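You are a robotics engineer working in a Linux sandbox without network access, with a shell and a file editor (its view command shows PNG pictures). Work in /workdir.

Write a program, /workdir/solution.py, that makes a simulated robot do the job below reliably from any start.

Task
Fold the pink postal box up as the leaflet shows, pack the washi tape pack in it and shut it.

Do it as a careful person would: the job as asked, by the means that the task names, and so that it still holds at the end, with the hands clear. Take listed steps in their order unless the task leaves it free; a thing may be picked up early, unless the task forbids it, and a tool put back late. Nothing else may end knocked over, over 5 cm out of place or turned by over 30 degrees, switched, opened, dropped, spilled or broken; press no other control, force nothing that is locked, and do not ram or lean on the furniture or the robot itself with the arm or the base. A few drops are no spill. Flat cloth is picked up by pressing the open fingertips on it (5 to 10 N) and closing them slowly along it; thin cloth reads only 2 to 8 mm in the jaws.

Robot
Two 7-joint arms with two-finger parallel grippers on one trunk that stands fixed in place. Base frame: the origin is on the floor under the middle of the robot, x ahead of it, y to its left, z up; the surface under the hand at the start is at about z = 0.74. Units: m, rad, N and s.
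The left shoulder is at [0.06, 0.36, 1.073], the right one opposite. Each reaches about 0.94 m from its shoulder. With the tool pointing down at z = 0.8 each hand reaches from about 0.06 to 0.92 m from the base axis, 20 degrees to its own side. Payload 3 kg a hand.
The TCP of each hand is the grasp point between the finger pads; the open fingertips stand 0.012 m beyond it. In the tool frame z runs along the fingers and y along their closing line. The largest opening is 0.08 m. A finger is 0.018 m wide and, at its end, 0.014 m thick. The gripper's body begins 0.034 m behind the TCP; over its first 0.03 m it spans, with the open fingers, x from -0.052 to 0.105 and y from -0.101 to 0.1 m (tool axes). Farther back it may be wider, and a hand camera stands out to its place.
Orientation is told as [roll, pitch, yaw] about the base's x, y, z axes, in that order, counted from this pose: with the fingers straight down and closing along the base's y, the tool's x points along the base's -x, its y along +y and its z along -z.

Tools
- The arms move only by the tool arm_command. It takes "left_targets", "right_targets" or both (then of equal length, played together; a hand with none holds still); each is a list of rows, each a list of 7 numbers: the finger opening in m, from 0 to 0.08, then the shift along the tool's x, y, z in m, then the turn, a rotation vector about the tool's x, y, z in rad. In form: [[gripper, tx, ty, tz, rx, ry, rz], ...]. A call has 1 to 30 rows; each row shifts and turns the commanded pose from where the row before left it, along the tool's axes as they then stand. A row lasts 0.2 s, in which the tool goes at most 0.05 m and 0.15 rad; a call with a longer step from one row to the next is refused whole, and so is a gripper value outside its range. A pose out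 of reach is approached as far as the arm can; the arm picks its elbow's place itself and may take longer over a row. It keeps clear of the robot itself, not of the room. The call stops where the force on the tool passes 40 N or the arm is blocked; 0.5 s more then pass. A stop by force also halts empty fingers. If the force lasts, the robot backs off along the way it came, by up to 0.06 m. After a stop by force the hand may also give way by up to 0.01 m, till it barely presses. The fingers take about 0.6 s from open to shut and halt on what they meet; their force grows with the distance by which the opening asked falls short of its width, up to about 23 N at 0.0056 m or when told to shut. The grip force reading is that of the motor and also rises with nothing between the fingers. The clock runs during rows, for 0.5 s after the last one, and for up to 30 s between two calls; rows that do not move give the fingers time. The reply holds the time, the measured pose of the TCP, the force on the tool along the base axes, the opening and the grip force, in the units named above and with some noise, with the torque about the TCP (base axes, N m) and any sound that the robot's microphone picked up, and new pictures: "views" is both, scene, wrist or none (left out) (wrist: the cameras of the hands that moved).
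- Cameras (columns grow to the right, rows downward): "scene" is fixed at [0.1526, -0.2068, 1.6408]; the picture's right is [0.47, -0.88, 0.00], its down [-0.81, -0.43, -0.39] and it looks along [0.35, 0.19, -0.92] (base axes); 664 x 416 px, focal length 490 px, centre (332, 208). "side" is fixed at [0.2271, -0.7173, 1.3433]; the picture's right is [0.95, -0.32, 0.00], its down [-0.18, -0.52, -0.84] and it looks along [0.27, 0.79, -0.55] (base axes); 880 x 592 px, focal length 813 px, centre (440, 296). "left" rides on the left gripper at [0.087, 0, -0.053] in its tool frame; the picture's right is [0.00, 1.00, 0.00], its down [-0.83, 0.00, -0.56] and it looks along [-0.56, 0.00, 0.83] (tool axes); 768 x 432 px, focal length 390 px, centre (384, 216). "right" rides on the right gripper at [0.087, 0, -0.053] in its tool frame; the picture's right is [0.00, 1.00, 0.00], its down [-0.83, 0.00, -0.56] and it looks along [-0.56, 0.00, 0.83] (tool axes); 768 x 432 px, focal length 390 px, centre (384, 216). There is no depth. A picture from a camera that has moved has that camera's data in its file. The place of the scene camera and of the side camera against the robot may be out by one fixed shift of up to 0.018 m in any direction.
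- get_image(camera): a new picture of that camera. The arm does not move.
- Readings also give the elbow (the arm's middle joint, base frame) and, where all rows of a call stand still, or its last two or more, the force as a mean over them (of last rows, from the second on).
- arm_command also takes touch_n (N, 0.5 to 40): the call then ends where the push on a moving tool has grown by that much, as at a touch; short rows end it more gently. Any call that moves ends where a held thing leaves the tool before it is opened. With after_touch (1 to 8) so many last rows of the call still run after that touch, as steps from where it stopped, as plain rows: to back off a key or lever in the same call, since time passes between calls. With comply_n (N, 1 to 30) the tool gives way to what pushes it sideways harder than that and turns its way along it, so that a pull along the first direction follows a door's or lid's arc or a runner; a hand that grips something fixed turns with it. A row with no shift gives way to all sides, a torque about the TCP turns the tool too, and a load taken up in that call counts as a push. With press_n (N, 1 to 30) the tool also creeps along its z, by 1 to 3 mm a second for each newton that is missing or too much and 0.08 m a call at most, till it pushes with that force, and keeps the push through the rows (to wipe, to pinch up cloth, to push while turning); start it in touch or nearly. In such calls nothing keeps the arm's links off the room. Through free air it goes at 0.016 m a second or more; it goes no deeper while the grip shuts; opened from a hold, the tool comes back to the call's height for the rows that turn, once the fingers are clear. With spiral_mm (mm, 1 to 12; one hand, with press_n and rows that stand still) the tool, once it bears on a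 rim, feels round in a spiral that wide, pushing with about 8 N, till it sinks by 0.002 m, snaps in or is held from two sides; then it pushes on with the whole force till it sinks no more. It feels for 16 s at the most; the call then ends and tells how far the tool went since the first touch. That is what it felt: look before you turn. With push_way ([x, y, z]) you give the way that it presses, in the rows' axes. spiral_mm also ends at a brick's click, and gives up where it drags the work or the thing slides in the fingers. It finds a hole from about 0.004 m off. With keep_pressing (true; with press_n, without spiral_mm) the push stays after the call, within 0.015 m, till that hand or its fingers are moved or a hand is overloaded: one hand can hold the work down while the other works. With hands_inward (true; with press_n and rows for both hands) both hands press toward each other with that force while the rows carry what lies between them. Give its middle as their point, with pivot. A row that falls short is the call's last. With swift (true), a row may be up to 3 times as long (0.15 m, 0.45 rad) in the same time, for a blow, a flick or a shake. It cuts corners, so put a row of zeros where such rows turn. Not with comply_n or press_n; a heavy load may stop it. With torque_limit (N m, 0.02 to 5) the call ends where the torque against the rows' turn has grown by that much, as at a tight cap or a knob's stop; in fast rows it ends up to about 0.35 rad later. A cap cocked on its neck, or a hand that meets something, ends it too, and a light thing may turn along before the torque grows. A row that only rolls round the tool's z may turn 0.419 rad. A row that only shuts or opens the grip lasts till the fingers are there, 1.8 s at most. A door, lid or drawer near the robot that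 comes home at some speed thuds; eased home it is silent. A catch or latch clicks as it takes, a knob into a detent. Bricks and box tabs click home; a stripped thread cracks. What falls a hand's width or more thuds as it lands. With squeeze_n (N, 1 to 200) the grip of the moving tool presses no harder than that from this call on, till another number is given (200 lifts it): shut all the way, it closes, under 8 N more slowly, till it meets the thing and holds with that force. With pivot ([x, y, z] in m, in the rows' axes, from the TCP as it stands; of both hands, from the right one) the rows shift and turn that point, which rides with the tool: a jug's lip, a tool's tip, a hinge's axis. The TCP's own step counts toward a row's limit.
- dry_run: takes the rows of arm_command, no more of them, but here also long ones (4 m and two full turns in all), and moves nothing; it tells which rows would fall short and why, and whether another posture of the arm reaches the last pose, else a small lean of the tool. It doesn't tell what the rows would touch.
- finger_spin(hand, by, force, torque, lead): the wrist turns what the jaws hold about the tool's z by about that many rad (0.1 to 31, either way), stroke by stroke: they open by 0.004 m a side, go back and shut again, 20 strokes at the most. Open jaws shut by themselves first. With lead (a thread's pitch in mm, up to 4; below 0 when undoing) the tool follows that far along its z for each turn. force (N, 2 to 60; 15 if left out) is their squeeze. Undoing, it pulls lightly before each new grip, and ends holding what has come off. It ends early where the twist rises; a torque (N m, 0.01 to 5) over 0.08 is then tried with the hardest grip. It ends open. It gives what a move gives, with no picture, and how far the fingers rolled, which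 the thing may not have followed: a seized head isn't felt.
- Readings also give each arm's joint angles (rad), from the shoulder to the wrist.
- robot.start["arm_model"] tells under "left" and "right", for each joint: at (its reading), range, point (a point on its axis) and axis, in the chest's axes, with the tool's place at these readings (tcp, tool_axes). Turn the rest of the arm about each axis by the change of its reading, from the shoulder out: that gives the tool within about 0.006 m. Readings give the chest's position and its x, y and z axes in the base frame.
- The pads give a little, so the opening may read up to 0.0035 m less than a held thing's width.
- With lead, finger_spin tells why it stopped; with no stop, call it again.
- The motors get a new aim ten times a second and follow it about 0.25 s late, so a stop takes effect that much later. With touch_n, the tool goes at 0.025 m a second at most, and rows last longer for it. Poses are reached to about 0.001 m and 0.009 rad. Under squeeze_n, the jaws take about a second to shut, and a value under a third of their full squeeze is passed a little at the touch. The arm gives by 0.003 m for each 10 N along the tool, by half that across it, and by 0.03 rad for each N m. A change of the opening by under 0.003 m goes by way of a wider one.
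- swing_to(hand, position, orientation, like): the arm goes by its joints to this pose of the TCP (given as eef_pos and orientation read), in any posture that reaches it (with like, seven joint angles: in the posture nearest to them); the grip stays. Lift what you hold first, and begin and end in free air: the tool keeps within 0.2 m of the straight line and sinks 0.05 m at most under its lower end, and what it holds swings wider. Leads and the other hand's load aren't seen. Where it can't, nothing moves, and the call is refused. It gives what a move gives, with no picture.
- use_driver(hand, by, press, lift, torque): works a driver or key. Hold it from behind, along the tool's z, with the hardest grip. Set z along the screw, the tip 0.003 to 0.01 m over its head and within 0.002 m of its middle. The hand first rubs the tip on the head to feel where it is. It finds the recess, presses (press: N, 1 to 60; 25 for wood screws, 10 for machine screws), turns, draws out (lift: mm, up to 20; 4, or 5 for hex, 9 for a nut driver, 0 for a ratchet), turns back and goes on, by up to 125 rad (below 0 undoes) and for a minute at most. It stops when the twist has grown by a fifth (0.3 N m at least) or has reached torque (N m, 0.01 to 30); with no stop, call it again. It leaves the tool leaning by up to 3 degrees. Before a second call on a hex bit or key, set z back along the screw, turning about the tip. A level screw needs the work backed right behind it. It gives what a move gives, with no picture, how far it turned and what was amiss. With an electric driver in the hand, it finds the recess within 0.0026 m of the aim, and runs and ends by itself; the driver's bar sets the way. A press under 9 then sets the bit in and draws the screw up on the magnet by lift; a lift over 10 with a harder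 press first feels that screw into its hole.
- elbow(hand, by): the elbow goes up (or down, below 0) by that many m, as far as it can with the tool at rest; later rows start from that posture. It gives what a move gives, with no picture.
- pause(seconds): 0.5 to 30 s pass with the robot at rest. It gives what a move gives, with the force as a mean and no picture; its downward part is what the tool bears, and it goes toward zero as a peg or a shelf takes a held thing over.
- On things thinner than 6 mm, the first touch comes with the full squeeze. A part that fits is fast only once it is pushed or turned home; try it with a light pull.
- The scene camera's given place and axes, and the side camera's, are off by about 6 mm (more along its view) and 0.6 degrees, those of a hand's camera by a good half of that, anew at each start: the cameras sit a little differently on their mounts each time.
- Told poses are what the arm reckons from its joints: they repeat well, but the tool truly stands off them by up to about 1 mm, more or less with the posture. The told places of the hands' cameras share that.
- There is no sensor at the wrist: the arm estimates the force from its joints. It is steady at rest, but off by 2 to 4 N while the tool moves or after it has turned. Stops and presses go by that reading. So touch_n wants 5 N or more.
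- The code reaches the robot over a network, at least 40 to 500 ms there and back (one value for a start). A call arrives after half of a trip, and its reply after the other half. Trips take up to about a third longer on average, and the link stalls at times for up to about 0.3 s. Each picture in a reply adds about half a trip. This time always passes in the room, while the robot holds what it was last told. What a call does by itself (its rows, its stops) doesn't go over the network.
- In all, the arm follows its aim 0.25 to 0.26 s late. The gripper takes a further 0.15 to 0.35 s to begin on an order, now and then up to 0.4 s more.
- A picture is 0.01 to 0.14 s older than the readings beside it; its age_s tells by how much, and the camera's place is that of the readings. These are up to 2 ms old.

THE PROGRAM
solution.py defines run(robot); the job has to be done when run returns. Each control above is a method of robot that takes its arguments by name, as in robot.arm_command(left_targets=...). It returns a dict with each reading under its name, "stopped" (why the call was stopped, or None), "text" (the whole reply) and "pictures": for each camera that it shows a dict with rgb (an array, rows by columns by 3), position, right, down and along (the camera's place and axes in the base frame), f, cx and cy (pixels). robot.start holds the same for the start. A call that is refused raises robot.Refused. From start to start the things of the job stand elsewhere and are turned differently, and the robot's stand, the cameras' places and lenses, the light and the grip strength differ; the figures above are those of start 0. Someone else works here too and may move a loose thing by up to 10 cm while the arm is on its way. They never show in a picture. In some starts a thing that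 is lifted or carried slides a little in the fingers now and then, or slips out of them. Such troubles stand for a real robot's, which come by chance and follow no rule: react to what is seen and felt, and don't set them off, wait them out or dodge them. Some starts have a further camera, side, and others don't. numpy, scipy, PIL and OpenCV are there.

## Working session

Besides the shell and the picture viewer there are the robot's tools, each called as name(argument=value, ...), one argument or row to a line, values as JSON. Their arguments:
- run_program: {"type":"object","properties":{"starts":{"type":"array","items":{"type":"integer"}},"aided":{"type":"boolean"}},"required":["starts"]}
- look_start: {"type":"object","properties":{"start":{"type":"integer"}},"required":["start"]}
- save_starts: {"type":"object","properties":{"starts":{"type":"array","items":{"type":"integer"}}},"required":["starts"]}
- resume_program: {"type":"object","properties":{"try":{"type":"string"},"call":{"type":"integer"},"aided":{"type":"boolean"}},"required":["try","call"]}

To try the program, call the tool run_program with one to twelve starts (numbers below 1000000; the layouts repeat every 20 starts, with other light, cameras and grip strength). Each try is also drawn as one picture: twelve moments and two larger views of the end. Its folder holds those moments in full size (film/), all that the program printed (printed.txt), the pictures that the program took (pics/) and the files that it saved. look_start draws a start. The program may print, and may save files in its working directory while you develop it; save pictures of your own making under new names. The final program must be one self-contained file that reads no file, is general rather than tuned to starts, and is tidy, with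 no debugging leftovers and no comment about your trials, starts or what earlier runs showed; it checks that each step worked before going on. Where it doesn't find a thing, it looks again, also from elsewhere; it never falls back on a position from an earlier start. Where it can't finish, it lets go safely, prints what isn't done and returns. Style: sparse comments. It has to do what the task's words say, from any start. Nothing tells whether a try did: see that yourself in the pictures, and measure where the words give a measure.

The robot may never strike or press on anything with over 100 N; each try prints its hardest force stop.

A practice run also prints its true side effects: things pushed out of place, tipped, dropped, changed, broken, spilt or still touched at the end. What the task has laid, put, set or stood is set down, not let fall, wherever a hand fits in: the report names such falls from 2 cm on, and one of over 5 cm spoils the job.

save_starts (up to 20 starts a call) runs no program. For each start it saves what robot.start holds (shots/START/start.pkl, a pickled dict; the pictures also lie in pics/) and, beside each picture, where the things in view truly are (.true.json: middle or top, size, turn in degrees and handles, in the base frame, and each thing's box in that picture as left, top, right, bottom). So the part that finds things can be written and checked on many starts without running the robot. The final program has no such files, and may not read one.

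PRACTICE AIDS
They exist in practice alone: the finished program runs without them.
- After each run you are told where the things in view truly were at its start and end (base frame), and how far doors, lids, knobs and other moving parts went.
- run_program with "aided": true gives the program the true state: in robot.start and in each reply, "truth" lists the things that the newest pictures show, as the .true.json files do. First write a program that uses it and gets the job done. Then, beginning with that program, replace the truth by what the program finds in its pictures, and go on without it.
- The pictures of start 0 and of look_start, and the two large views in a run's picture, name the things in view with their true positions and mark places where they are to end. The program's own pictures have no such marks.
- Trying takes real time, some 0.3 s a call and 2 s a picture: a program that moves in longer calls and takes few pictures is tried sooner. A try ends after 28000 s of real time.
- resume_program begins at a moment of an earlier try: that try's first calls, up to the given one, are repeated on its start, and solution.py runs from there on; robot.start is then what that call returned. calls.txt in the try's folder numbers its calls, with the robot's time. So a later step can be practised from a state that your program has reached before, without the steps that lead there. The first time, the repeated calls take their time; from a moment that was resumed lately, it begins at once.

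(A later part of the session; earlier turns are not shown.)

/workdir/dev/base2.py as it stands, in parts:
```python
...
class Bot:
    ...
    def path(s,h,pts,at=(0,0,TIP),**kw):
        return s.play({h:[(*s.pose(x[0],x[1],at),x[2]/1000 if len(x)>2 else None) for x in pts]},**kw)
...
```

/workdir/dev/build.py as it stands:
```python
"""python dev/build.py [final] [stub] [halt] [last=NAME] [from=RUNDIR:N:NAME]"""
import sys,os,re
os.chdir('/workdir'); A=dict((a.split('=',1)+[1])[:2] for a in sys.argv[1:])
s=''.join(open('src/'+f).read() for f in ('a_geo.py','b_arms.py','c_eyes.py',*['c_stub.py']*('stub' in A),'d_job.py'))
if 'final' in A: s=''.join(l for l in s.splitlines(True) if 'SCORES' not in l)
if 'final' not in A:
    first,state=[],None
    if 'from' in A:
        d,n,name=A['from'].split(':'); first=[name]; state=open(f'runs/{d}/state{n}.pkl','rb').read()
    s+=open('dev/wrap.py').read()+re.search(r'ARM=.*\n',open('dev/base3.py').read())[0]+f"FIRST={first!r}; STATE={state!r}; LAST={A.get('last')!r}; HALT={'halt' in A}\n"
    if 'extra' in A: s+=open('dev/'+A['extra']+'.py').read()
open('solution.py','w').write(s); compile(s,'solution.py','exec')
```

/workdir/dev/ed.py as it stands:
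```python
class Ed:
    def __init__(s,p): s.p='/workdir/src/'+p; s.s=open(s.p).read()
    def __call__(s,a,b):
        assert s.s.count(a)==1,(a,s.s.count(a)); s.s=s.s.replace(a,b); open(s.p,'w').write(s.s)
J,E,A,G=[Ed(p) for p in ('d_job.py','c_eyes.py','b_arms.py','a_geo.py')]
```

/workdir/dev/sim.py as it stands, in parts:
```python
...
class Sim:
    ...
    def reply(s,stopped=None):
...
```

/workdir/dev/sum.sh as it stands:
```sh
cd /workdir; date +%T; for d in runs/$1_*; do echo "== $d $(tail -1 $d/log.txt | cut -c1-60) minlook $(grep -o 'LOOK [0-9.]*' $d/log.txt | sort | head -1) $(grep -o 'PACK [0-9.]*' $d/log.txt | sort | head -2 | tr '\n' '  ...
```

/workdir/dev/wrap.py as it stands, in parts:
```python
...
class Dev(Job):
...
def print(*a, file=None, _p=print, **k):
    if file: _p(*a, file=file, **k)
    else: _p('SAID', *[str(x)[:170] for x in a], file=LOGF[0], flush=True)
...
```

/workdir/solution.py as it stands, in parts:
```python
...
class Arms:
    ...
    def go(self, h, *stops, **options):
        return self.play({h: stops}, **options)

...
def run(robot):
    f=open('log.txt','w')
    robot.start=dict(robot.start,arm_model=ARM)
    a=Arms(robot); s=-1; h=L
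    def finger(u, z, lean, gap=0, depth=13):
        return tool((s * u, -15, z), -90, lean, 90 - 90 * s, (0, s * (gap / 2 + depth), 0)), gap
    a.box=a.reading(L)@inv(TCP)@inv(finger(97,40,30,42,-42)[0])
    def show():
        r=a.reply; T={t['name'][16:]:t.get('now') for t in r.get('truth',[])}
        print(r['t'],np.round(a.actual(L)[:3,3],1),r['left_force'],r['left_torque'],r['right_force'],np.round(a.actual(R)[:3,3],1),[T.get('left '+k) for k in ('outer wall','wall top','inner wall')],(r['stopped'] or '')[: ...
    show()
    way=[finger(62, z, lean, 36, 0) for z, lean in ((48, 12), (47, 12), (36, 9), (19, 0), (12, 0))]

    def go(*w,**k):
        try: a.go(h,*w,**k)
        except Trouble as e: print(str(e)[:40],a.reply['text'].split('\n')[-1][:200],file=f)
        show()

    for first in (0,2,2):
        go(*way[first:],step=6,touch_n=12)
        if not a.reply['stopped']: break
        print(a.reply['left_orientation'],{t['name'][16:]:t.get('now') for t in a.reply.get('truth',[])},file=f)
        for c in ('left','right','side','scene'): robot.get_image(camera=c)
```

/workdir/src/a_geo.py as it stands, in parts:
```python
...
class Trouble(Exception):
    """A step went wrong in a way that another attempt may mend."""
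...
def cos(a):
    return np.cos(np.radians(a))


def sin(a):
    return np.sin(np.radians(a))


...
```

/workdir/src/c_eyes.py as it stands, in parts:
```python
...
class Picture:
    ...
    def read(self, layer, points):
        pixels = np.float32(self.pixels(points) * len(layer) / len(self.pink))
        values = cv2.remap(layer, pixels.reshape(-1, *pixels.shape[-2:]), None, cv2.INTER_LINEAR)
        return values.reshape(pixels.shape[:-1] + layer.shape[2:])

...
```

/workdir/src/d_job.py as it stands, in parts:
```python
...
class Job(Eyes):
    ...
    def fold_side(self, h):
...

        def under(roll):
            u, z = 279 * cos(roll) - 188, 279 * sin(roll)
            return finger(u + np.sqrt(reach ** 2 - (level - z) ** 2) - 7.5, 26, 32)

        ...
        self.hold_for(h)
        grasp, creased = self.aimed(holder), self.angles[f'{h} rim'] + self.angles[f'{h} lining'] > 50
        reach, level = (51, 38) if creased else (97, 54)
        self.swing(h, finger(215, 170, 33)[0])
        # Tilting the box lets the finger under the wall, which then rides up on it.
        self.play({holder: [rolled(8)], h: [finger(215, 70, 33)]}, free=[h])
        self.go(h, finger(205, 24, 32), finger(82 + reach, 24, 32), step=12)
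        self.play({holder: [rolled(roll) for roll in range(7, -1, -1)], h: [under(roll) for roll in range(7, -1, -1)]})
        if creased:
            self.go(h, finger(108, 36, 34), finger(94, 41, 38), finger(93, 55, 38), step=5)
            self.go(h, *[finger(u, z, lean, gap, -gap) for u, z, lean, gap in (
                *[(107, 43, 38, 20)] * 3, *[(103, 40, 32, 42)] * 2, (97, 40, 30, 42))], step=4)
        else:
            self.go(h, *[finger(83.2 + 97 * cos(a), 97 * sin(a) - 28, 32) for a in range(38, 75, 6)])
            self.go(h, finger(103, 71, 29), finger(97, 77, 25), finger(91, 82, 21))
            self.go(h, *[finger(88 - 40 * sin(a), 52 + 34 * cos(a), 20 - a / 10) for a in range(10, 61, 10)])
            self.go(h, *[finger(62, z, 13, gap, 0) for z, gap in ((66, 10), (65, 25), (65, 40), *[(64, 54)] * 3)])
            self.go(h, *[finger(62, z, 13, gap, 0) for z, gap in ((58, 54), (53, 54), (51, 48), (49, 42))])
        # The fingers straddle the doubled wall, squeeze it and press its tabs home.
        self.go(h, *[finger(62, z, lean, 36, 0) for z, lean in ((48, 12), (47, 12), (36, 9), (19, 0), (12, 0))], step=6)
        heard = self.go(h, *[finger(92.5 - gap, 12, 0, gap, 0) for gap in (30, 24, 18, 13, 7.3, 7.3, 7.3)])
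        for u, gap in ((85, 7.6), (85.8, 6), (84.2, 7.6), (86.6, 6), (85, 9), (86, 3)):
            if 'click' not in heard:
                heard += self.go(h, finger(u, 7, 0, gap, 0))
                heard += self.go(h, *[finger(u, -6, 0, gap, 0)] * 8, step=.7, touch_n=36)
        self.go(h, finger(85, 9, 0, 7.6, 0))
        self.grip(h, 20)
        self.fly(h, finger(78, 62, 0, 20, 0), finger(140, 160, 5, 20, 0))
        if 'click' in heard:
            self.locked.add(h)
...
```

```bash
cd /workdir && cut -c1-450 runs/096*/log.txt; tail -3 runs/096*/printed.txt; ls runs/096*/pics | tail -8
```

```text
517.3 [-78.8 -15.   50.5] [1.2, 0.7, 2.8] [-0.39, -0.16, 0.54] [-2.1, 0.6, 5.2] [ 56.3 -54.5  28.7] [76.7, 48.5, 53.1] 
519.7 [-75.4 -14.8  41.7] [0.0, -0.5, 3.8] [-0.11, 0.01, 0.15] [-1.7, 2.7, -0.9] [ 55.7 -54.8  27.5] [84.3, 39.5, 71.4] stopped in row 8 (left hand): the force on the tool changed by as much as was asked; the c
[-0.175, -0.002, 0.0] {'': None, 'inside': None, 'left inner wall': 71.4, 'left wall top': 39.5, 'left outer wall': 84.3, 'left front ear': 89.2, 'right front ear': 88.0, 'left back ear': 101.7, 'front wall': 89.7, 'right outer wall': 1.0, 'right back ear': 85.9, 'right wall top': 1.2, 'back wall': 80.9, 'right inner wall': 1.2, 'left lid wing': 0.0}
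523.9 [-76.4 -14.9  39.7] [-1.2, -1.0, 4.7] [0.07, -0.02, -0.07] [-2.6, 1.4, -0.8] [ 55.5 -54.9  27.4] [84.3, 38.2, 76.6] stopped in row 4 (left hand): the force on the tool changed by as much as was asked; the c
[-0.175, -0.004, -0.002] {'': None, 'inside': None, 'left inner wall': 76.6, 'left wall top': 38.2, 'left outer wall': 84.3, 'left front ear': 89.2, 'right front ear': 88.0, 'left back ear': 99.0, 'front wall': 89.7, 'right outer wall': 0.9, 'right back ear': 85.9, 'right wall top': 1.2, 'back wall': 82.3, 'right inner wall': 1.2, 'left lid wing': 0.0}
528.7 [-80.4 -15.3  11.2] [2.2, 0.2, -0.3] [-0.09, 0.33, -0.03] [-3.1, 0.4, -0.8] [ 55.5 -55.   27.4] [88.1, 66.4, 86.9] 
291_left.json
291_left.png
292_right.json
292_right.png
293_side.json
293_side.png
294_scene.json
294_scene.png
```

```bash
cd /workdir && python - <<'E'
s=open('solution.py').read()
s=s[:s.index("    for first in (0,2,2)")]+'''
    for u,z,lean,gap in ((93,41,30,38),(93,41,20,34),(93,41,12,32),(93.5,36,9,32),(94,30,6,32),(95,19,0,33),(95,12,0,33)):
        go(finger(u,z,lean,gap,-gap),step=4,touch_n=8)
        print('    ',{t['name'][16:]:t.get('now') for t in a.reply.get('truth',[]) if t['name'][16:] in ('left back ear','back wall')},file=f)
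'''
open('solution.py','w').write(s)
E
```

```text
(no output)
```

resume_program(
  try="093_start102",
  call=241,
  aided=true,
)

```text
start 102: the program ran to its end; ended at 529 s after 7 calls; force stops 0; side effects: post box front is still touched; post box left inner is still touched; picture: runs/097_start102/film.png
truly, at the start (base frame, m): pink postal box middle [0.377, -0.158, 0.741], turned -78.0 degrees; washi tape pack middle [0.524, 0.111, 0.75], turned 158.0 degrees; pink postal box inside top [0.381, -0.158, 0.742], turned -78.0 degrees; pink postal box left lid wing middle [0.51, -0.028, 0.741], turned to 0.0 degrees (shut 90.0, open 0.0); pink postal box left back ear middle [0.429, -0.034, 0.741], turned to 0.0 degrees (shut 90.0, open 0.0); pink postal box left inner wall middle [0.343, 0.005, 0.741], turned to 0.0 degrees (shut 90.0, open 0.0); pink postal box left wall top middle [0.348, -0.02, 0.741], turned to 0.0 degrees (shut 90.0, open 0.0); pink postal box right lid wing middle [0.551, -0.224, 0.741], turned to 0.0 degrees (shut 90.0, open 0.0); pink postal box right back ear middle [0.475, -0.252, 0.741], turned to 0.0 degrees (shut 90.0, open 0.0); pink postal box left outer wall middle [0.354, -0.046, 0.741], turned to 0.0 degrees (shut 90.0, open 0.0); letter peg middle [0.48, -0.5, 0.767], turned -90.0 degrees; pink postal box right inner wall middle [0.412, -0.322, 0.741], turned to 0.0 degrees (shut 90.0, open 0.0); pink postal box right wall top middle [0.406, -0.297, 0.741], turned to 0.0 degrees (shut 90.0, open 0.0); pink postal box lid middle [0.528, -0.127, 0.741], turned to -0.0 degrees (shut 90.0, open 0.0); pink postal box right outer wall middle [0.401, -0.271, 0.741], turned to 0.0 degrees (shut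 90.0, open 0.0); pink postal box back wall middle [0.453, -0.142, 0.741], turned to -0.0 degrees (shut 90.0, open 0.0)
truly, at the end (base frame, m): pink postal box middle [0.415, -0.172, 0.742], turned -90.0 degrees; washi tape pack middle [0.565, 0.127, 0.75], turned -180.0 degrees; pink postal box inside top [0.419, -0.172, 0.743], turned -90.0 degrees; pink postal box left inner wall middle [0.415, -0.096, 0.771], turned to 87.3 degrees (shut 90.0, open 0.0); pink postal box left outer wall middle [0.415, -0.081, 0.766], turned to 88.5 degrees (shut 90.0, open 0.0); pink postal box left front ear middle [0.384, -0.084, 0.765], turned to 89.4 degrees (shut 90.0, open 0.0); pink postal box left wall top middle [0.415, -0.083, 0.791], turned to 65.7 degrees (shut 90.0, open 0.0); pink postal box right front ear middle [0.384, -0.261, 0.764], turned to 88.0 degrees (shut 90.0, open 0.0); pink postal box left back ear middle [0.449, -0.084, 0.767], turned to 89.2 degrees (shut 90.0, open 0.0); pink postal box front wall middle [0.361, -0.172, 0.766], turned to 89.4 degrees (shut 90.0, open 0.0); pink postal box right outer wall middle [0.414, -0.287, 0.742], turned to 1.0 degrees (shut 90.0, open 0.0); pink postal box right back ear middle [0.449, -0.262, 0.767], turned to 85.9 degrees (shut 90.0, open 0.0); pink postal box right wall top middle [0.414, -0.314, 0.742], turned to 1.2 degrees (shut 90.0, open 0.0); pink postal box back wall middle [0.472, -0.172, 0.765], turned to 80.9 degrees (shut 90.0, open 0.0); pink postal box right inner wall middle [0.414, -0.339, 0.744], turned to 1.2 degrees (shut 90.0, open 0.0); pink postal box left lid wing middle [0.528, -0.073, 0.805], turned to 0.0 degrees (shut 90.0, open 0.0)
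truly, parts that move: pink postal box left lid wing turns from 90 (shut) to 0 (open) degrees: 0 at the start, 0 to 0 on the way, 0 at the end; pink postal box left back ear turns from 90 (shut) to 0 (open) degrees: 0 at the start, 0 to 89.2 on the way, 89.2 at the end; pink postal box left inner wall turns from 90 (shut) to 0 (open) degrees: 0 at the start, 0 to 87.3 on the way, 87.3 at the end; pink postal box left wall top turns from 90 (shut) to 0 (open) degrees: 0 at the start, 0 to 66.3 on the way, 65.7 at the end; pink postal box right lid wing turns from 90 (shut) to 0 (open) degrees: 0 at the start, 0 to 0 on the way, 0 at the end; pink postal box right back ear turns from 90 (shut) to 0 (open) degrees: 0 at the start, 0 to 85.9 on the way, 85.9 at the end; pink postal box left outer wall turns from 90 (shut) to 0 (open) degrees: 0 at the start, 0 to 88.5 on the way, 88.5 at the end; pink postal box right inner wall turns from 90 (shut) to 0 (open) degrees: 0 at the start, 0 to 1.2 on the way, 1.2 at the end
```

```bash
cd /workdir && cut -c1-200 runs/097*/log.txt; tail -3 runs/097*/printed.txt; for d in runs/086_* runs/080_*; do awk '/STEP locking the left/{exit} {print}' $d/log.txt | grep -v LOOK | grep -o " back=[0-9]*" | tail -1; done | tr '\n' ' '
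```

```text
517.3 [-78.8 -15.   50.5] [1.2, 0.7, 2.8] [-0.39, -0.16, 0.54] [-2.1, 0.6, 5.2] [ 56.3 -54.5  28.7] [76.7, 48.5, 53.1] 
518.9 [-75.8 -14.9  50.8] [0.1, 0.2, -0.1] [0.04, 0.07, 0.02] [-2.5, -0.7, 4.1] [ 56.5 -54.5  28.7] [82.2, 46.1, 52.4] 
     {'left back ear': 87.6, 'back wall': 78.9}
520.7 [-76.3 -15.2  47.7] [0.8, 0.5, 1.6] [0.14, -0.13, -0.06] [-2.8, 0.6, 3.1] [ 56.4 -54.6  28.6] [82.8, 52.0, 57.9] 
     {'left back ear': 87.7, 'back wall': 78.9}
522.4 [-76.9 -14.8  44.8] [-0.2, -0.5, 0.4] [0.13, 0.05, -0.01] [-4.0, 1.8, 1.2] [ 56.  -54.6  28.2] [84.2, 51.5, 64.4] 
     {'left back ear': 88.1, 'back wall': 79.0}
523.7 [-77.2 -14.8  39.9] [-0.7, 0.0, 2.9] [-0.09, 0.0, 0.12] [-3.9, 1.3, 0.4] [ 56.3 -54.9  28. ] [85.0, 48.6, 71.5] 
     {'left back ear': 88.3, 'back wall': 79.2}
525.0 [-77.5 -15.3  31.9] [0.4, -0.4, -0.5] [-0.05, 0.28, 0.05] [-4.0, 1.1, 0.8] [ 56.2 -54.9  28.2] [87.1, 56.1, 76.7] 
     {'left back ear': 88.8, 'back wall': 80.2}
527.2 [-77.8 -14.6  20.1] [0.2, -0.9, 0.5] [-0.04, -0.23, 0.06] [-3.4, 0.9, 0.1] [ 56.2 -54.9  28.3] [88.3, 66.3, 81.0] 
     {'left back ear': 89.1, 'back wall': 80.8}
528.5 [-78.2 -14.8  12.2] [0.7, -0.5, -0.1] [-0.06, 0.16, 0.04] [-3.3, 0.1, -0.4] [ 56.2 -54.8  28.2] [88.5, 65.7, 87.3] 
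     {'left back ear': 89.2, 'back wall': 80.9}
 back=80  back=80  back=81  back=80  back=79  back=80  back=80  back=77  back=79  back=81  back=17  back=80  back=80  back=80  back=81  back=80 
```

```bash
cd /workdir && cat > /tmp/e4.py <<'E'
import sys; sys.path.insert(0,'dev')
from ed import *
s=J.s; a=s.index("        if creased:\n"); b=s.index("        for u, gap in ((85, 7.6)")
J(s[a:b],"""        if creased:
            self.go(h, finger(108, 36, 34), finger(94, 41, 38), finger(93, 55, 38), step=5)
            self.go(h, *[behind(107, 43, 38, 20)] * 3, *[behind(103, 40, 32, 42)] * 2, step=4)
        else:
            self.go(h, *[finger(83.2 + 97 * cos(a), 97 * sin(a) - 28, 32) for a in range(38, 75, 6)])
            self.go(h, finger(103, 71, 29), finger(97, 77, 25), finger(91, 82, 21))
            self.go(h, *[finger(88 - 40 * sin(a), 52 + 34 * cos(a), 20 - a / 10) for a in range(10, 61, 10)])
            self.go(h, *[finger(62, z, 13, gap, 0) for z, gap in ((66, 10), (65, 25), (65, 40), *[(64, 54)] * 3)])
            self.go(h, behind(111, 41, 22, 54), behind(102, 41, 26, 46), step=4)
        # The wall is upright before its lining goes down, or the lining would drag the ears inward and jam.
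        self.go(h, *[behind(*stop) for stop in (*[(93, 41, 30, 38)] * 3, (93, 41, 20, 35), (93, 41, 12, 32),
                                                (94, 30, 6, 32), (94.5, 19, 0, 32), (94.5, 12, 0, 32))], step=4.5)
        heard = self.go(h, *[behind(92.5, 12, 0, gap) for gap in (28, 23, 18, 13, 7.3, 7.3, 7.3)])
""")
J("""        def under(roll):
""","""        def behind(u, z, lean, gap):
            \"\"\"The open fingers astride the wall, placed by the outer one's pad.\"\"\"
            return finger(u, z, lean, gap, -gap)

        def under(roll):
""")
E
python /tmp/e4.py; cat > dev/x5.py <<'E'
FLAG = {'fail': 2}
_play = Dev.play
def play(s, ways, **k):
    if sys._getframe(2).f_code.co_name == 'fold_side' and k.get('step') == .7 and FLAG['fail'] == 1:
        FLAG['fail'] -= 1
        raise Trouble('test')
    r = _play(s, ways, **k)
    if sys._getframe(2).f_code.co_name == 'fold_side' and k.get('step') == 4.5 and FLAG['fail'] == 2:
        FLAG['fail'] -= 1
        raise Trouble('test')
    return r
Dev.play = play
_fs = Dev.fold_side
def fs(s, h):
    FLAG['n'] = FLAG.get('n', 0) + 1
    if FLAG['n'] > 4: raise SystemExit
    _fs(s, h)
Dev.fold_side = fs
E
python dev/build.py "from=088_start102:190:locking the left" "last=locking the right" extra=x5
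```

```text
(no output)
```

resume_program(
  try="088_start102",
  call=190,
  aided=true,
)

```text
start 102: the program ran to its end; ended at 681 s after 130 calls; force stops 0; side effects: post box front is still touched; picture: runs/098_start102/film.png
truly, at the start (base frame, m): pink postal box middle [0.377, -0.158, 0.741], turned -78.0 degrees; washi tape pack middle [0.524, 0.111, 0.75], turned 158.0 degrees; pink postal box inside top [0.381, -0.158, 0.742], turned -78.0 degrees; pink postal box left lid wing middle [0.51, -0.028, 0.741], turned to 0.0 degrees (shut 90.0, open 0.0); pink postal box left back ear middle [0.429, -0.034, 0.741], turned to 0.0 degrees (shut 90.0, open 0.0); pink postal box left inner wall middle [0.343, 0.005, 0.741], turned to 0.0 degrees (shut 90.0, open 0.0); pink postal box left wall top middle [0.348, -0.02, 0.741], turned to 0.0 degrees (shut 90.0, open 0.0); pink postal box right lid wing middle [0.551, -0.224, 0.741], turned to 0.0 degrees (shut 90.0, open 0.0); pink postal box right back ear middle [0.475, -0.252, 0.741], turned to 0.0 degrees (shut 90.0, open 0.0); pink postal box left outer wall middle [0.354, -0.046, 0.741], turned to 0.0 degrees (shut 90.0, open 0.0); letter peg middle [0.48, -0.5, 0.767], turned -90.0 degrees; pink postal box right inner wall middle [0.412, -0.322, 0.741], turned to 0.0 degrees (shut 90.0, open 0.0); pink postal box right wall top middle [0.406, -0.297, 0.741], turned to 0.0 degrees (shut 90.0, open 0.0); pink postal box lid middle [0.528, -0.127, 0.741], turned to -0.0 degrees (shut 90.0, open 0.0); pink postal box right outer wall middle [0.401, -0.271, 0.741], turned to 0.0 degrees (shut 90.0, open 0.0); pink postal box back wall middle [0.453, -0.142, 0.741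], turned to -0.0 degrees (shut 90.0, open 0.0)
truly, at the end (base frame, m): pink postal box middle [0.414, -0.097, 0.741], turned -70.0 degrees; washi tape pack middle [0.565, 0.127, 0.75], turned -180.0 degrees; pink postal box inside top [0.418, -0.095, 0.742], turned -70.0 degrees; pink postal box front wall middle [0.364, -0.115, 0.765], turned to 90.1 degrees (shut 90.0, open 0.0); pink postal box left inner wall middle [0.385, -0.016, 0.766], turned to 92.4 degrees (shut 90.0, open 0.0); pink postal box left wall top middle [0.384, -0.013, 0.789], turned to 86.7 degrees (shut 90.0, open 0.0); pink postal box left outer wall middle [0.383, -0.011, 0.765], turned to 89.4 degrees (shut 90.0, open 0.0); pink postal box left back ear middle [0.415, -0.002, 0.766], turned to 89.4 degrees (shut 90.0, open 0.0); pink postal box back wall middle [0.467, -0.078, 0.765], turned to 84.6 degrees (shut 90.0, open 0.0); pink postal box right front ear middle [0.416, -0.19, 0.764], turned to 89.5 degrees (shut 90.0, open 0.0); pink postal box right inner wall middle [0.444, -0.177, 0.766], turned to 89.2 degrees (shut 90.0, open 0.0); pink postal box right wall top middle [0.445, -0.18, 0.79], turned to 90.3 degrees (shut 90.0, open 0.0); pink postal box right outer wall middle [0.445, -0.182, 0.766], turned to 89.4 degrees (shut 90.0, open 0.0); pink postal box left lid wing middle [0.483, 0.035, 0.808], turned to -0.0 degrees (shut 90.0, open 0.0); pink postal box right back ear middle [0.475, -0.169, 0.766], turned to 89.4 degrees (shut 90.0, open 0.0); pink postal box lid middle [0.515, -0.06, 0.807], turned to -64.2 degrees (shut 90.0, open 0.0)
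truly, parts that move: pink postal box left lid wing turns from 90 (shut) to 0 (open) degrees: 0 at the start, 0 to 0 on the way, -0 at the end; pink postal box left back ear turns from 90 (shut) to 0 (open) degrees: 0 at the start, 0 to 93.8 on the way, 89.4 at the end; pink postal box left inner wall turns from 90 (shut) to 0 (open) degrees: 0 at the start, 0 to 121.5 on the way, 92.4 at the end; pink postal box left wall top turns from 90 (shut) to 0 (open) degrees: 0 at the start, 0 to 88.4 on the way, 86.7 at the end; pink postal box right lid wing turns from 90 (shut) to 0 (open) degrees: 0 at the start, -0.2 to 0 on the way, -0.1 at the end; pink postal box right back ear turns from 90 (shut) to 0 (open) degrees: 0 at the start, 0 to 90 on the way, 89.4 at the end; pink postal box left outer wall turns from 90 (shut) to 0 (open) degrees: 0 at the start, 0 to 90.6 on the way, 89.4 at the end; pink postal box right inner wall turns from 90 (shut) to 0 (open) degrees: 0 at the start, 0 to 99.8 on the way, 89.2 at the end
```

```bash
cd /workdir && grep "fold_side+\(2[4-9]\|[34][0-9]\)\|SAID\|LOOK.* lO" runs/098*/log.txt | sed 's/ e\[[^]]*\]//g; s/fold_side//' | cut -c1-150; tail -3 runs/098*/printed.txt
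```

```text
  203:440 +24 l[-176 -14 19] F[-1 2 3] g0.0 r[55 -53 29] F[1 -3 0] g2.0 |[2 0 1] 0/0 lI=14 lT=16 lO=17 rO=1 front=90
  204:442 +29 l[-121 -15 59] F[0 2 2] g0.0 |[2 0 1] 0/0 lI=5 lO=68
  205:444 +30 l[-104 -15 77] F[0 2 2] g0.0 |[2 0 1] 0/0 lbe=88 lT=12 lO=84
  206:446 +31 l[-66 -14 66] F[-1 2 3] g0.0 |[2 0 1] 0/0 lbe=94 lI=12 lT=51 lO=91 lfe=90
  207:448 +32 l[-88 -14 58] F[1 1 4] g54.4 |[1 0 1] 0/0 lbe=88 lT=65 lO=84
  208:450 +33 l[-81 -14 51] F[0 3 4] g46.6 |[1 0 1] 0/0 lI=10 lT=67
  209:454 +35 l[-78 -14 12] F[-1 3 4] g32.0 |[1 0 1] 0/0 lI=91 lT=60 lO=89
SAID locking the left side wall: test
  220 LOOK 0.88 moved[1.0 0.5 0.0] front=86 lO=47 lI=84 ERR[0.4 0.6 -0.1] lI=84(47) lT=1(37)
SAID locking the left side wall: not done yet
  239:512 +24 l[-128 -15 19] F[0 2 2] g0.0 r[56 -54 28] F[-1 -4 2] g2.0 |[3 -1 2] 0/0 rO=1 front=90
  240:515 +26 l[-104 -15 47] F[1 2 -2] g0.0 |[2 0 4] 0/2 lbe=88 lO=84
  241:518 +27 l[-86 -15 51] F[0 2 2] g41.5 |[2 0 5] 0/2 lI=54 lT=43 lO=77
  242:522 +35 l[-79 -15 12] F[1 2 3] g32.0 |[3 0 2] 0/0 lI=92 lT=62 lO=89 lfe=89
  243:525 +37 l[-88 -16 12] F[4 1 2] g8.5 |[1 0 3] 0/1 lbe=90 lI=116 back=81
  244:526 +40 l[-88 -15 8] F[3 0 4] g8.2 |[2 0 1] 0/0
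SAID locking the left side wall: test
SAID locking the left side wall: not done yet
  274:581 +24 l[-129 -15 18] F[1 2 3] g0.0 r[55 -53 28] F[-1 -4 2] g2.0 |[2 0 1] -0/0 rO=1 front=90
  275:584 +26 l[-104 -15 46] F[0 1 1] g0.0 |[1 1 4] -0/1 lbe=88 lO=85
  276:587 +27 l[-86 -16 51] F[1 2 2] g41.5 |[1 0 5] -0/3 lbe=86 lI=69 lT=41 lO=65 back=79
  277:591 +35 l[-80 -15 12] F[1 2 3] g32.6 |[2 0 4] -0/2 lbe=89 lI=100 lT=54 lO=89 lfe=89
  278:594 +37 l[-88 -15 12] F[1 2 2] g7.8 |[0 0 4] 1/2 lI=119 lT=59 back=81 !!stopped in row 7 (left hand): the held thing left the tool; the commande
  279:595 +37 l[-89 -15 12] F[2 2 1] g7.1 |[0 1 4] 1/2
  280:596 +40 l[-88 -15 7] F[1 3 4] g7.1 |[1 0 2] -0/0 lI=122
  281:602 +41 l[-86.7 -14.1 3.6] F[-3 -5 21] g7.5 |[1 1 1] -0/0 lI=92 lT=88 back=84 !!heard: click, click
  282:603 +42 l[-89 -15 8] F[0 -1 -2] g7.5 |[0 0 3] 1/1
  283:605 +43 l[-89 -15 9] F[-1 -1 -1] g20.4 |[1 0 2] 1/0
  284:607 +44 l[-150 -16 158] F[1 -1 -1] g20.4 |[1 0 2] 1/1
  287 LOOK 0.89 moved[-0.1 0.7 0.0] back=83 lO=90 lT=90 lI=90 ERR[-0.9 0.8 -0.5]
  304:647 +24 l[-55 -55 28] F[-2 -4 -3] g2.0 r[176 -15 19] F[-1 -2 -3] g0.0 |[-1 -1 1] 1/0 rI=11 rT=12 rO=22
  305:649 +29 r[122 -15 58] F[-1 -2 -4] g0.0 |[-1 -1 1] 1/0 rI=4 rT=5 rO=71
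  306:651 +30 r[104 -15 77] F[-3 -2 -4] g0.0 |[-1 -1 1] 1/0 rbe=89 rO=87
  307:653 +31 r[67 -15 65] F[-2 -4 -2] g0.0 |[-1 -1 1] 1/0 rI=12 rT=52 rO=90
  308:655 +32 r[88 -15 57] F[-6 -2 -2] g54.1 |[-1 -1 2] 1/1 rT=69 rO=82
  309:657 +33 r[82 -15 51] F[-3 -5 -3] g46.2 |[-1 -1 1] 1/0 rI=10
  310:661 +35 r[80 -15 12] F[-6 -4 -4] g32.0 |[-1 -1 1] 1/0 rI=57 rT=94 rO=89
  311:663 +37 r[89 -16 12] F[-4 -3 -6] g6.5 |[0 -1 1] 1/0 rI=100 rT=81 !!stopped in row 7 (right hand): the held thing left the tool; the commanded po
  312:664 +37 r[89 -15 12] F[-2 -3 -7] g6.8 |[-1 -1 1] 1/0
  313:666 +40 r[89 -15 8] F[-3 -3 -4] g6.8 |[-1 -1 1] 1/0 rI=96 rT=84
  314:672 +41 r[88.4 -13.9 3.3] F[1 -7 28] g7.1 |[-1 -1 1] 1/0 rI=89 rT=91 !!heard: click, click
  315:673 +42 r[89 -15 8] F[1 -2 -1] g6.5 |[-1 -1 2] 1/0
  316:674 +43 r[89 -15 8] F[1 0 0] g19.7 |[0 -1 1] 1/0
  317:676 +44 r[150 -15 159] F[-1 -2 1] g19.7 |[0 -1 1] 1/0
```

```bash
cd /workdir && python dev/build.py; ls runs/087_start101/pics | grep png | tail -62 | tr '\n' ' '; sed -n '/STEP folding the tuck/,$p' runs/086_start60/log.txt | grep "raise_lid\|shut_lid" | sed 's/ e\[[^]]*\]//g; s/ r\[88.*g[0-9.]* |/ |/' | cut -c1-130
```

```text
397_left.png 398_right.png 401_scene.png 402_left.png 403_right.png 413_scene.png 414_left.png 415_right.png 417_scene.png 418_left.png 419_right.png 428_scene.png 429_left.png 430_right.png 432_scene.png 433_left.png 434_right.png 443_scene.png 444_left.png 445_right.png 447_scene.png 448_left.png 449_right.png 458_scene.png 459_left.png 460_right.png 462_scene.png 463_left.png 464_right.png 472_scene.png 473_left.png 474_right.png 476_scene.png 477_left.png 478_right.png 486_scene.png 487_left.png 488_right.png 490_scene.png 491_left.png 492_right.png 500_scene.png 501_left.png 502_right.png 504_scene.png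 505_left.png 506_right.png 514_scene.png 515_left.png 516_right.png 518_scene.png 519_left.png 520_right.png 528_scene.png 529_left.png 530_right.png 532_scene.png 533_left.png 534_right.png 542_scene.png 543_left.png 544_right.png   331:614 raise_lid+11 swing_to |[1 -1 1] 1/0
  332:615 raise_lid+12 l[-45 188 74] F[0 2 -3] g64.4 |[1 -1 1] 1/0
  333:618 raise_lid+13 l[-45 139 151] F[0 2 -6] g11.6 |[1 -1 1] 1/0 lid=-36
  334:619 raise_lid+15 l[-45 139 151] F[0 1 -5] g1.7 |[1 -1 1] 1/0 tuck=11
  335:621 raise_lid+16 l[-45 152 110] F[1 -1 -2] g1.7 |[1 -1 1] 1/0 lid=-65 tuck=79
  336:623 raise_lid+17 l[-46 140 111] F[-1 7 -1] g1.7 |[1 -4 1] 1/0 rI=91 rT=89 back=92 lid=-72 tuck=82
  337:625 raise_lid+18 l[-45 132 101] F[1 0 -2] g1.7 |[1 -1 1] 1/0 back=87 lid=-68 tuck=122
  338:627 raise_lid+19 pause l[-45 132 101] F[1 0 -2] g1.7 r[90 -33 32] F[-1 3 0] g6.6 |[1 -1 1] 1/0
  339:630 raise_lid+20 l[-45 4 166] F[2 3 2] g1.7 |[1 -2 1] 1/0 lid=18 tuck=39
  340:639 raise_lid+21 pause l[-45 3 166] F[2 3 2] g1.7 r[90 -34 32] F[-3 1 -1] g6.3 |[0 -2 1] 1/0
  341:640 raise_lid+22 l[-45 40 169] F[2 -1 0] g1.7 |[1 -2 1] 1/0 lid=-2 tuck=59
  342:642 raise_lid+23 l[-45 40 168] F[1 -1 -2] g29.4 |[1 -2 1] 1/0
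  343:643 raise_lid+24 l[-144 9 213] F[3 0 -4] g29.4 |[1 -2 1] 1/0
  358:671 shut_lid+18 l[0 65 167] F[0 2 -3] g37.0 |[-1 -3 1] -0/0
  359:673 shut_lid+19 l[0 47 136] F[0 0 1] g20.5 |[-2 -1 1] -0/0 lid=3 tuck=132
  360:676 shut_lid+21 l[0 -31 66] F[1 1 1] g20.5 |[-2 0 1] -0/0 lid=76 tuck=128
  361:678 shut_lid+23 l[0 -56 48] F[0 1 -2] g55.8 |[0 -7 1] -1/0 lid=93 tuck=86
  362:684 shut_lid+29 pause l[0 -56 48] F[0 1 -3] g55.8 r[188 18 126] F[2 1 -4] g79.5 |[0 -7 1] -1/0
  363:685 shut_lid+30 l[0 -57 178] F[0 2 -4] g55.8 |[0 -7 1] -1/0
```

run_program(
  starts=[101],
  aided=true,
)

```text
start 101: the program ran to its end; ended at 687 s after 398 calls; force stops 1, the hardest at 40 N; side effects: none; picture: runs/099_start101/film.png
truly, at the start (base frame, m): pink postal box middle [0.486, -0.123, 0.741], turned -97.0 degrees; washi tape pack middle [0.45, 0.088, 0.751], turned 9.0 degrees; pink postal box inside top [0.49, -0.124, 0.742], turned -97.0 degrees; pink postal box right lid wing middle [0.629, -0.241, 0.741], turned to 0.0 degrees (shut 90.0, open 0.0); pink postal box right back ear middle [0.548, -0.243, 0.741], turned to 0.0 degrees (shut 90.0, open 0.0); pink postal box right inner wall middle [0.466, -0.289, 0.741], turned to 0.0 degrees (shut 90.0, open 0.0); pink postal box right wall top middle [0.469, -0.264, 0.741], turned to 0.0 degrees (shut 90.0, open 0.0); pink postal box right outer wall middle [0.472, -0.237, 0.741], turned to -0.0 degrees (shut 90.0, open 0.0); pink postal box left inner wall middle [0.506, 0.043, 0.741], turned to -0.0 degrees (shut 90.0, open 0.0); pink postal box lid middle [0.639, -0.141, 0.741], turned to -0.0 degrees (shut 90.0, open 0.0); letter peg middle [0.58, -0.55, 0.767], turned -90.0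 degrees; leaflet middle [0.834, -0.165, 0.873], turned -90.0 degrees; pink postal box back wall middle [0.563, -0.132, 0.741], turned to -0.0 degrees (shut 90.0, open 0.0); pink postal box tuck flap middle [0.711, -0.15, 0.741], turned to -0.0 degrees (shut 90.0, open 0.0); pink postal box left wall top middle [0.503, 0.017, 0.741], turned to -0.0 degrees (shut 90.0, open 0.0); letter peg middle [0.525, -0.55, 0.767], turned -90.0 degrees
truly, at the end (base frame, m): pink postal box middle [0.434, -0.076, 0.741], turned -78.0 degrees; pink postal box inside top [0.438, -0.075, 0.742], turned -78.0 degrees; pink postal box left wall top middle [0.415, 0.011, 0.789], turned to 87.0 degrees (shut 90.0, open 0.0); pink postal box right wall top middle [0.452, -0.163, 0.789], turned to 89.7 degrees (shut 90.0, open 0.0); pink postal box left outer wall middle [0.414, 0.013, 0.765], turned to 89.4 degrees (shut 90.0, open 0.0); pink postal box right back ear middle [0.483, -0.156, 0.764], turned to 89.4 degrees (shut 90.0, open 0.0); pink postal box left lid wing middle [0.417, 0.003, 0.772], turned to 95.1 degrees (shut 90.0, open 0.0); pink postal box right outer wall middle [0.453, -0.165, 0.765], turned to 89.5 degrees (shut 90.0, open 0.0); pink postal box left inner wall middle [0.415, 0.008, 0.766], turned to 92.1 degrees (shut 90.0, open 0.0); pink postal box right lid wing middle [0.451, -0.155, 0.772], turned to 94.1 degrees (shut 90.0, open 0.0); pink postal box right inner wall middle [0.452, -0.16, 0.766], turned to 90.5 degrees (shut 90.0, open 0.0); pink postal box right front ear middle [0.422, -0.169, 0.764], turned to 89.5 degrees (shut 90.0, open 0.0); pink postal box lid middle [0.436, -0.076, 0.789], turned to 91.5 degrees (shut 90.0, open 0.0); pink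 postal box back wall middle [0.487, -0.065, 0.765], turned to 88.1 degrees (shut 90.0, open 0.0); pink postal box tuck flap middle [0.384, -0.087, 0.769], turned to 87.6 degrees (shut 90.0, open 0.0); pink postal box front wall middle [0.381, -0.087, 0.765], turned to 89.3 degrees (shut 90.0, open 0.0)
truly, parts that move: pink postal box right lid wing turns from 90 (shut) to 0 (open) degrees: 0 at the start, -1 to 161.3 on the way, 94.1 at the end; pink postal box right back ear turns from 90 (shut) to 0 (open) degrees: 0 at the start, -33.4 to 148.8 on the way, 89.4 at the end; pink postal box right inner wall turns from 90 (shut) to 0 (open) degrees: 0 at the start, 0 to 107.7 on the way, 90.5 at the end; pink postal box right wall top turns from 90 (shut) to 0 (open) degrees: 0 at the start, 0 to 92.6 on the way, 89.7 at the end; pink postal box right outer wall turns from 90 (shut) to 0 (open) degrees: -0 at the start, -0 to 90.5 on the way, 89.5 at the end; pink postal box left inner wall turns from 90 (shut) to 0 (open) degrees: -0 at the start, -0 to 118.1 on the way, 92.1 at the end; pink postal box lid turns from 90 (shut) to 0 (open) degrees: -0 at the start, -111.3 to 91.5 on the way, 91.5 at the end; pink postal box back wall turns from 90 (shut) to 0 (open) degrees: -0 at the start, -0 to 153.7 on the way, 88.1 at the end
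```

```bash
cd /workdir && sh dev/sum.sh 099; sed -n '/STEP folding the tuck/,$p' runs/099_start101/log.txt | grep "raise_lid\|shut_lid\|LOOK.*lid" | sed 's/ e\[[^]]*\]//g; s/ r\[88.*g[0-9.]* |/ |/' | cut -c1-130 | head -40
```

```text
06:53:26
== runs/099_start101 DONE minlook LOOK 0.89 PACK 0.29 PACK 0.30  LOOK 1.00 moved[-0.9 -1.0 -2.5] lid=90 tuck=90 ERR[1.3 1.6 0.2]
  80:123 fold_front+20 l[-40.2 -104.8 -8.0] e[-0.2 -5.0 -13.7] F[-3 -1 3] g29.9 |[-1 2 1] -1/0 !!stopped in ro
SAID folding the front wall: stopped in row 7 (right hand): the force on the tool passed its limit at 40 N (th
SAID folding the front wall: not done yet
  360:608 raise_lid+11 swing_to |[-1 -2 1] -1/0
  361:609 raise_lid+12 l[-45 189 75] F[-3 1 2] g63.9 |[-1 -2 1] -1/0
  362:612 raise_lid+13 l[-46 139 151] F[-4 0 0] g12.2 |[-1 -2 1] -1/0 lid=-35
  363:614 raise_lid+15 l[-46 139 151] F[-4 -1 2] g1.4 |[-1 -2 1] -1/0 tuck=10
  364:616 raise_lid+16 l[-45 152 110] F[-2 -1 2] g1.4 |[0 -1 1] -1/0 lid=-65 tuck=80
  365:617 raise_lid+17 l[-47 140 112] F[-5 6 5] g1.4 |[0 -4 1] 0/0 lid=-71 back=92
  366:619 raise_lid+18 l[-45 131 101] F[-2 -1 1] g1.4 |[0 -1 1] -1/0 lid=-68 back=88 tuck=122
  367:622 raise_lid+19 pause l[-45 131 101] F[-2 0 1] g1.4 |[0 -1 1] -1/0
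  368:624 raise_lid+20 l[-45 4 166] F[-3 0 3] g1.4 |[-1 -2 1] -1/0 lid=18 tuck=38
  369:633 raise_lid+21 pause l[-45 4 166] F[-3 -1 3] g1.4 |[0 -1 1] -1/0
  370:634 raise_lid+22 l[-46 41 170] F[-1 -1 3] g1.4 |[0 -1 1] -1/0 lid=-3 tuck=58
  371:636 raise_lid+23 l[-46 40 169] F[-2 -2 0] g30.3 |[0 -1 1] -1/0
  372:637 raise_lid+24 l[-145 9 214] F[-2 1 0] g30.3 |[0 -1 1] -1/0
  381 LOOK 0.97 moved[0.7 0.9 -1.1] back=88 lid=-3 tuck=63 ERR[1.1 2.0 -0.4]
  387:665 shut_lid+18 l[0 64 168] F[-4 -1 1] g38.1 |[-2 -2 1] 0/0
  388:667 shut_lid+19 l[1 45 137] F[-4 -1 5] g19.4 |[-2 -2 1] 0/0 lid=3 tuck=129
  389:670 shut_lid+21 l[0 -32 67] F[-2 -1 2] g19.7 |[-3 3 1] 0/0 lid=76 tuck=120
  390:673 shut_lid+23 l[0 -57 49] F[-3 0 2] g55.8 |[-2 -3 1] -3/0 lid=92 tuck=88
  391:678 shut_lid+29 pause l[0 -57 49] F[-4 0 1] g55.8 r[188 23 125] F[0 -3 -2] g79.6 |[-2 -3 1] -3/0
  392:680 shut_lid+30 l[0 -57 178] F[-3 0 1] g55.8 |[-2 -3 1] -3/0
  398 LOOK 1.00 moved[-0.9 -1.0 -2.5] lid=90 tuck=90 ERR[1.3 1.6 0.2]
```

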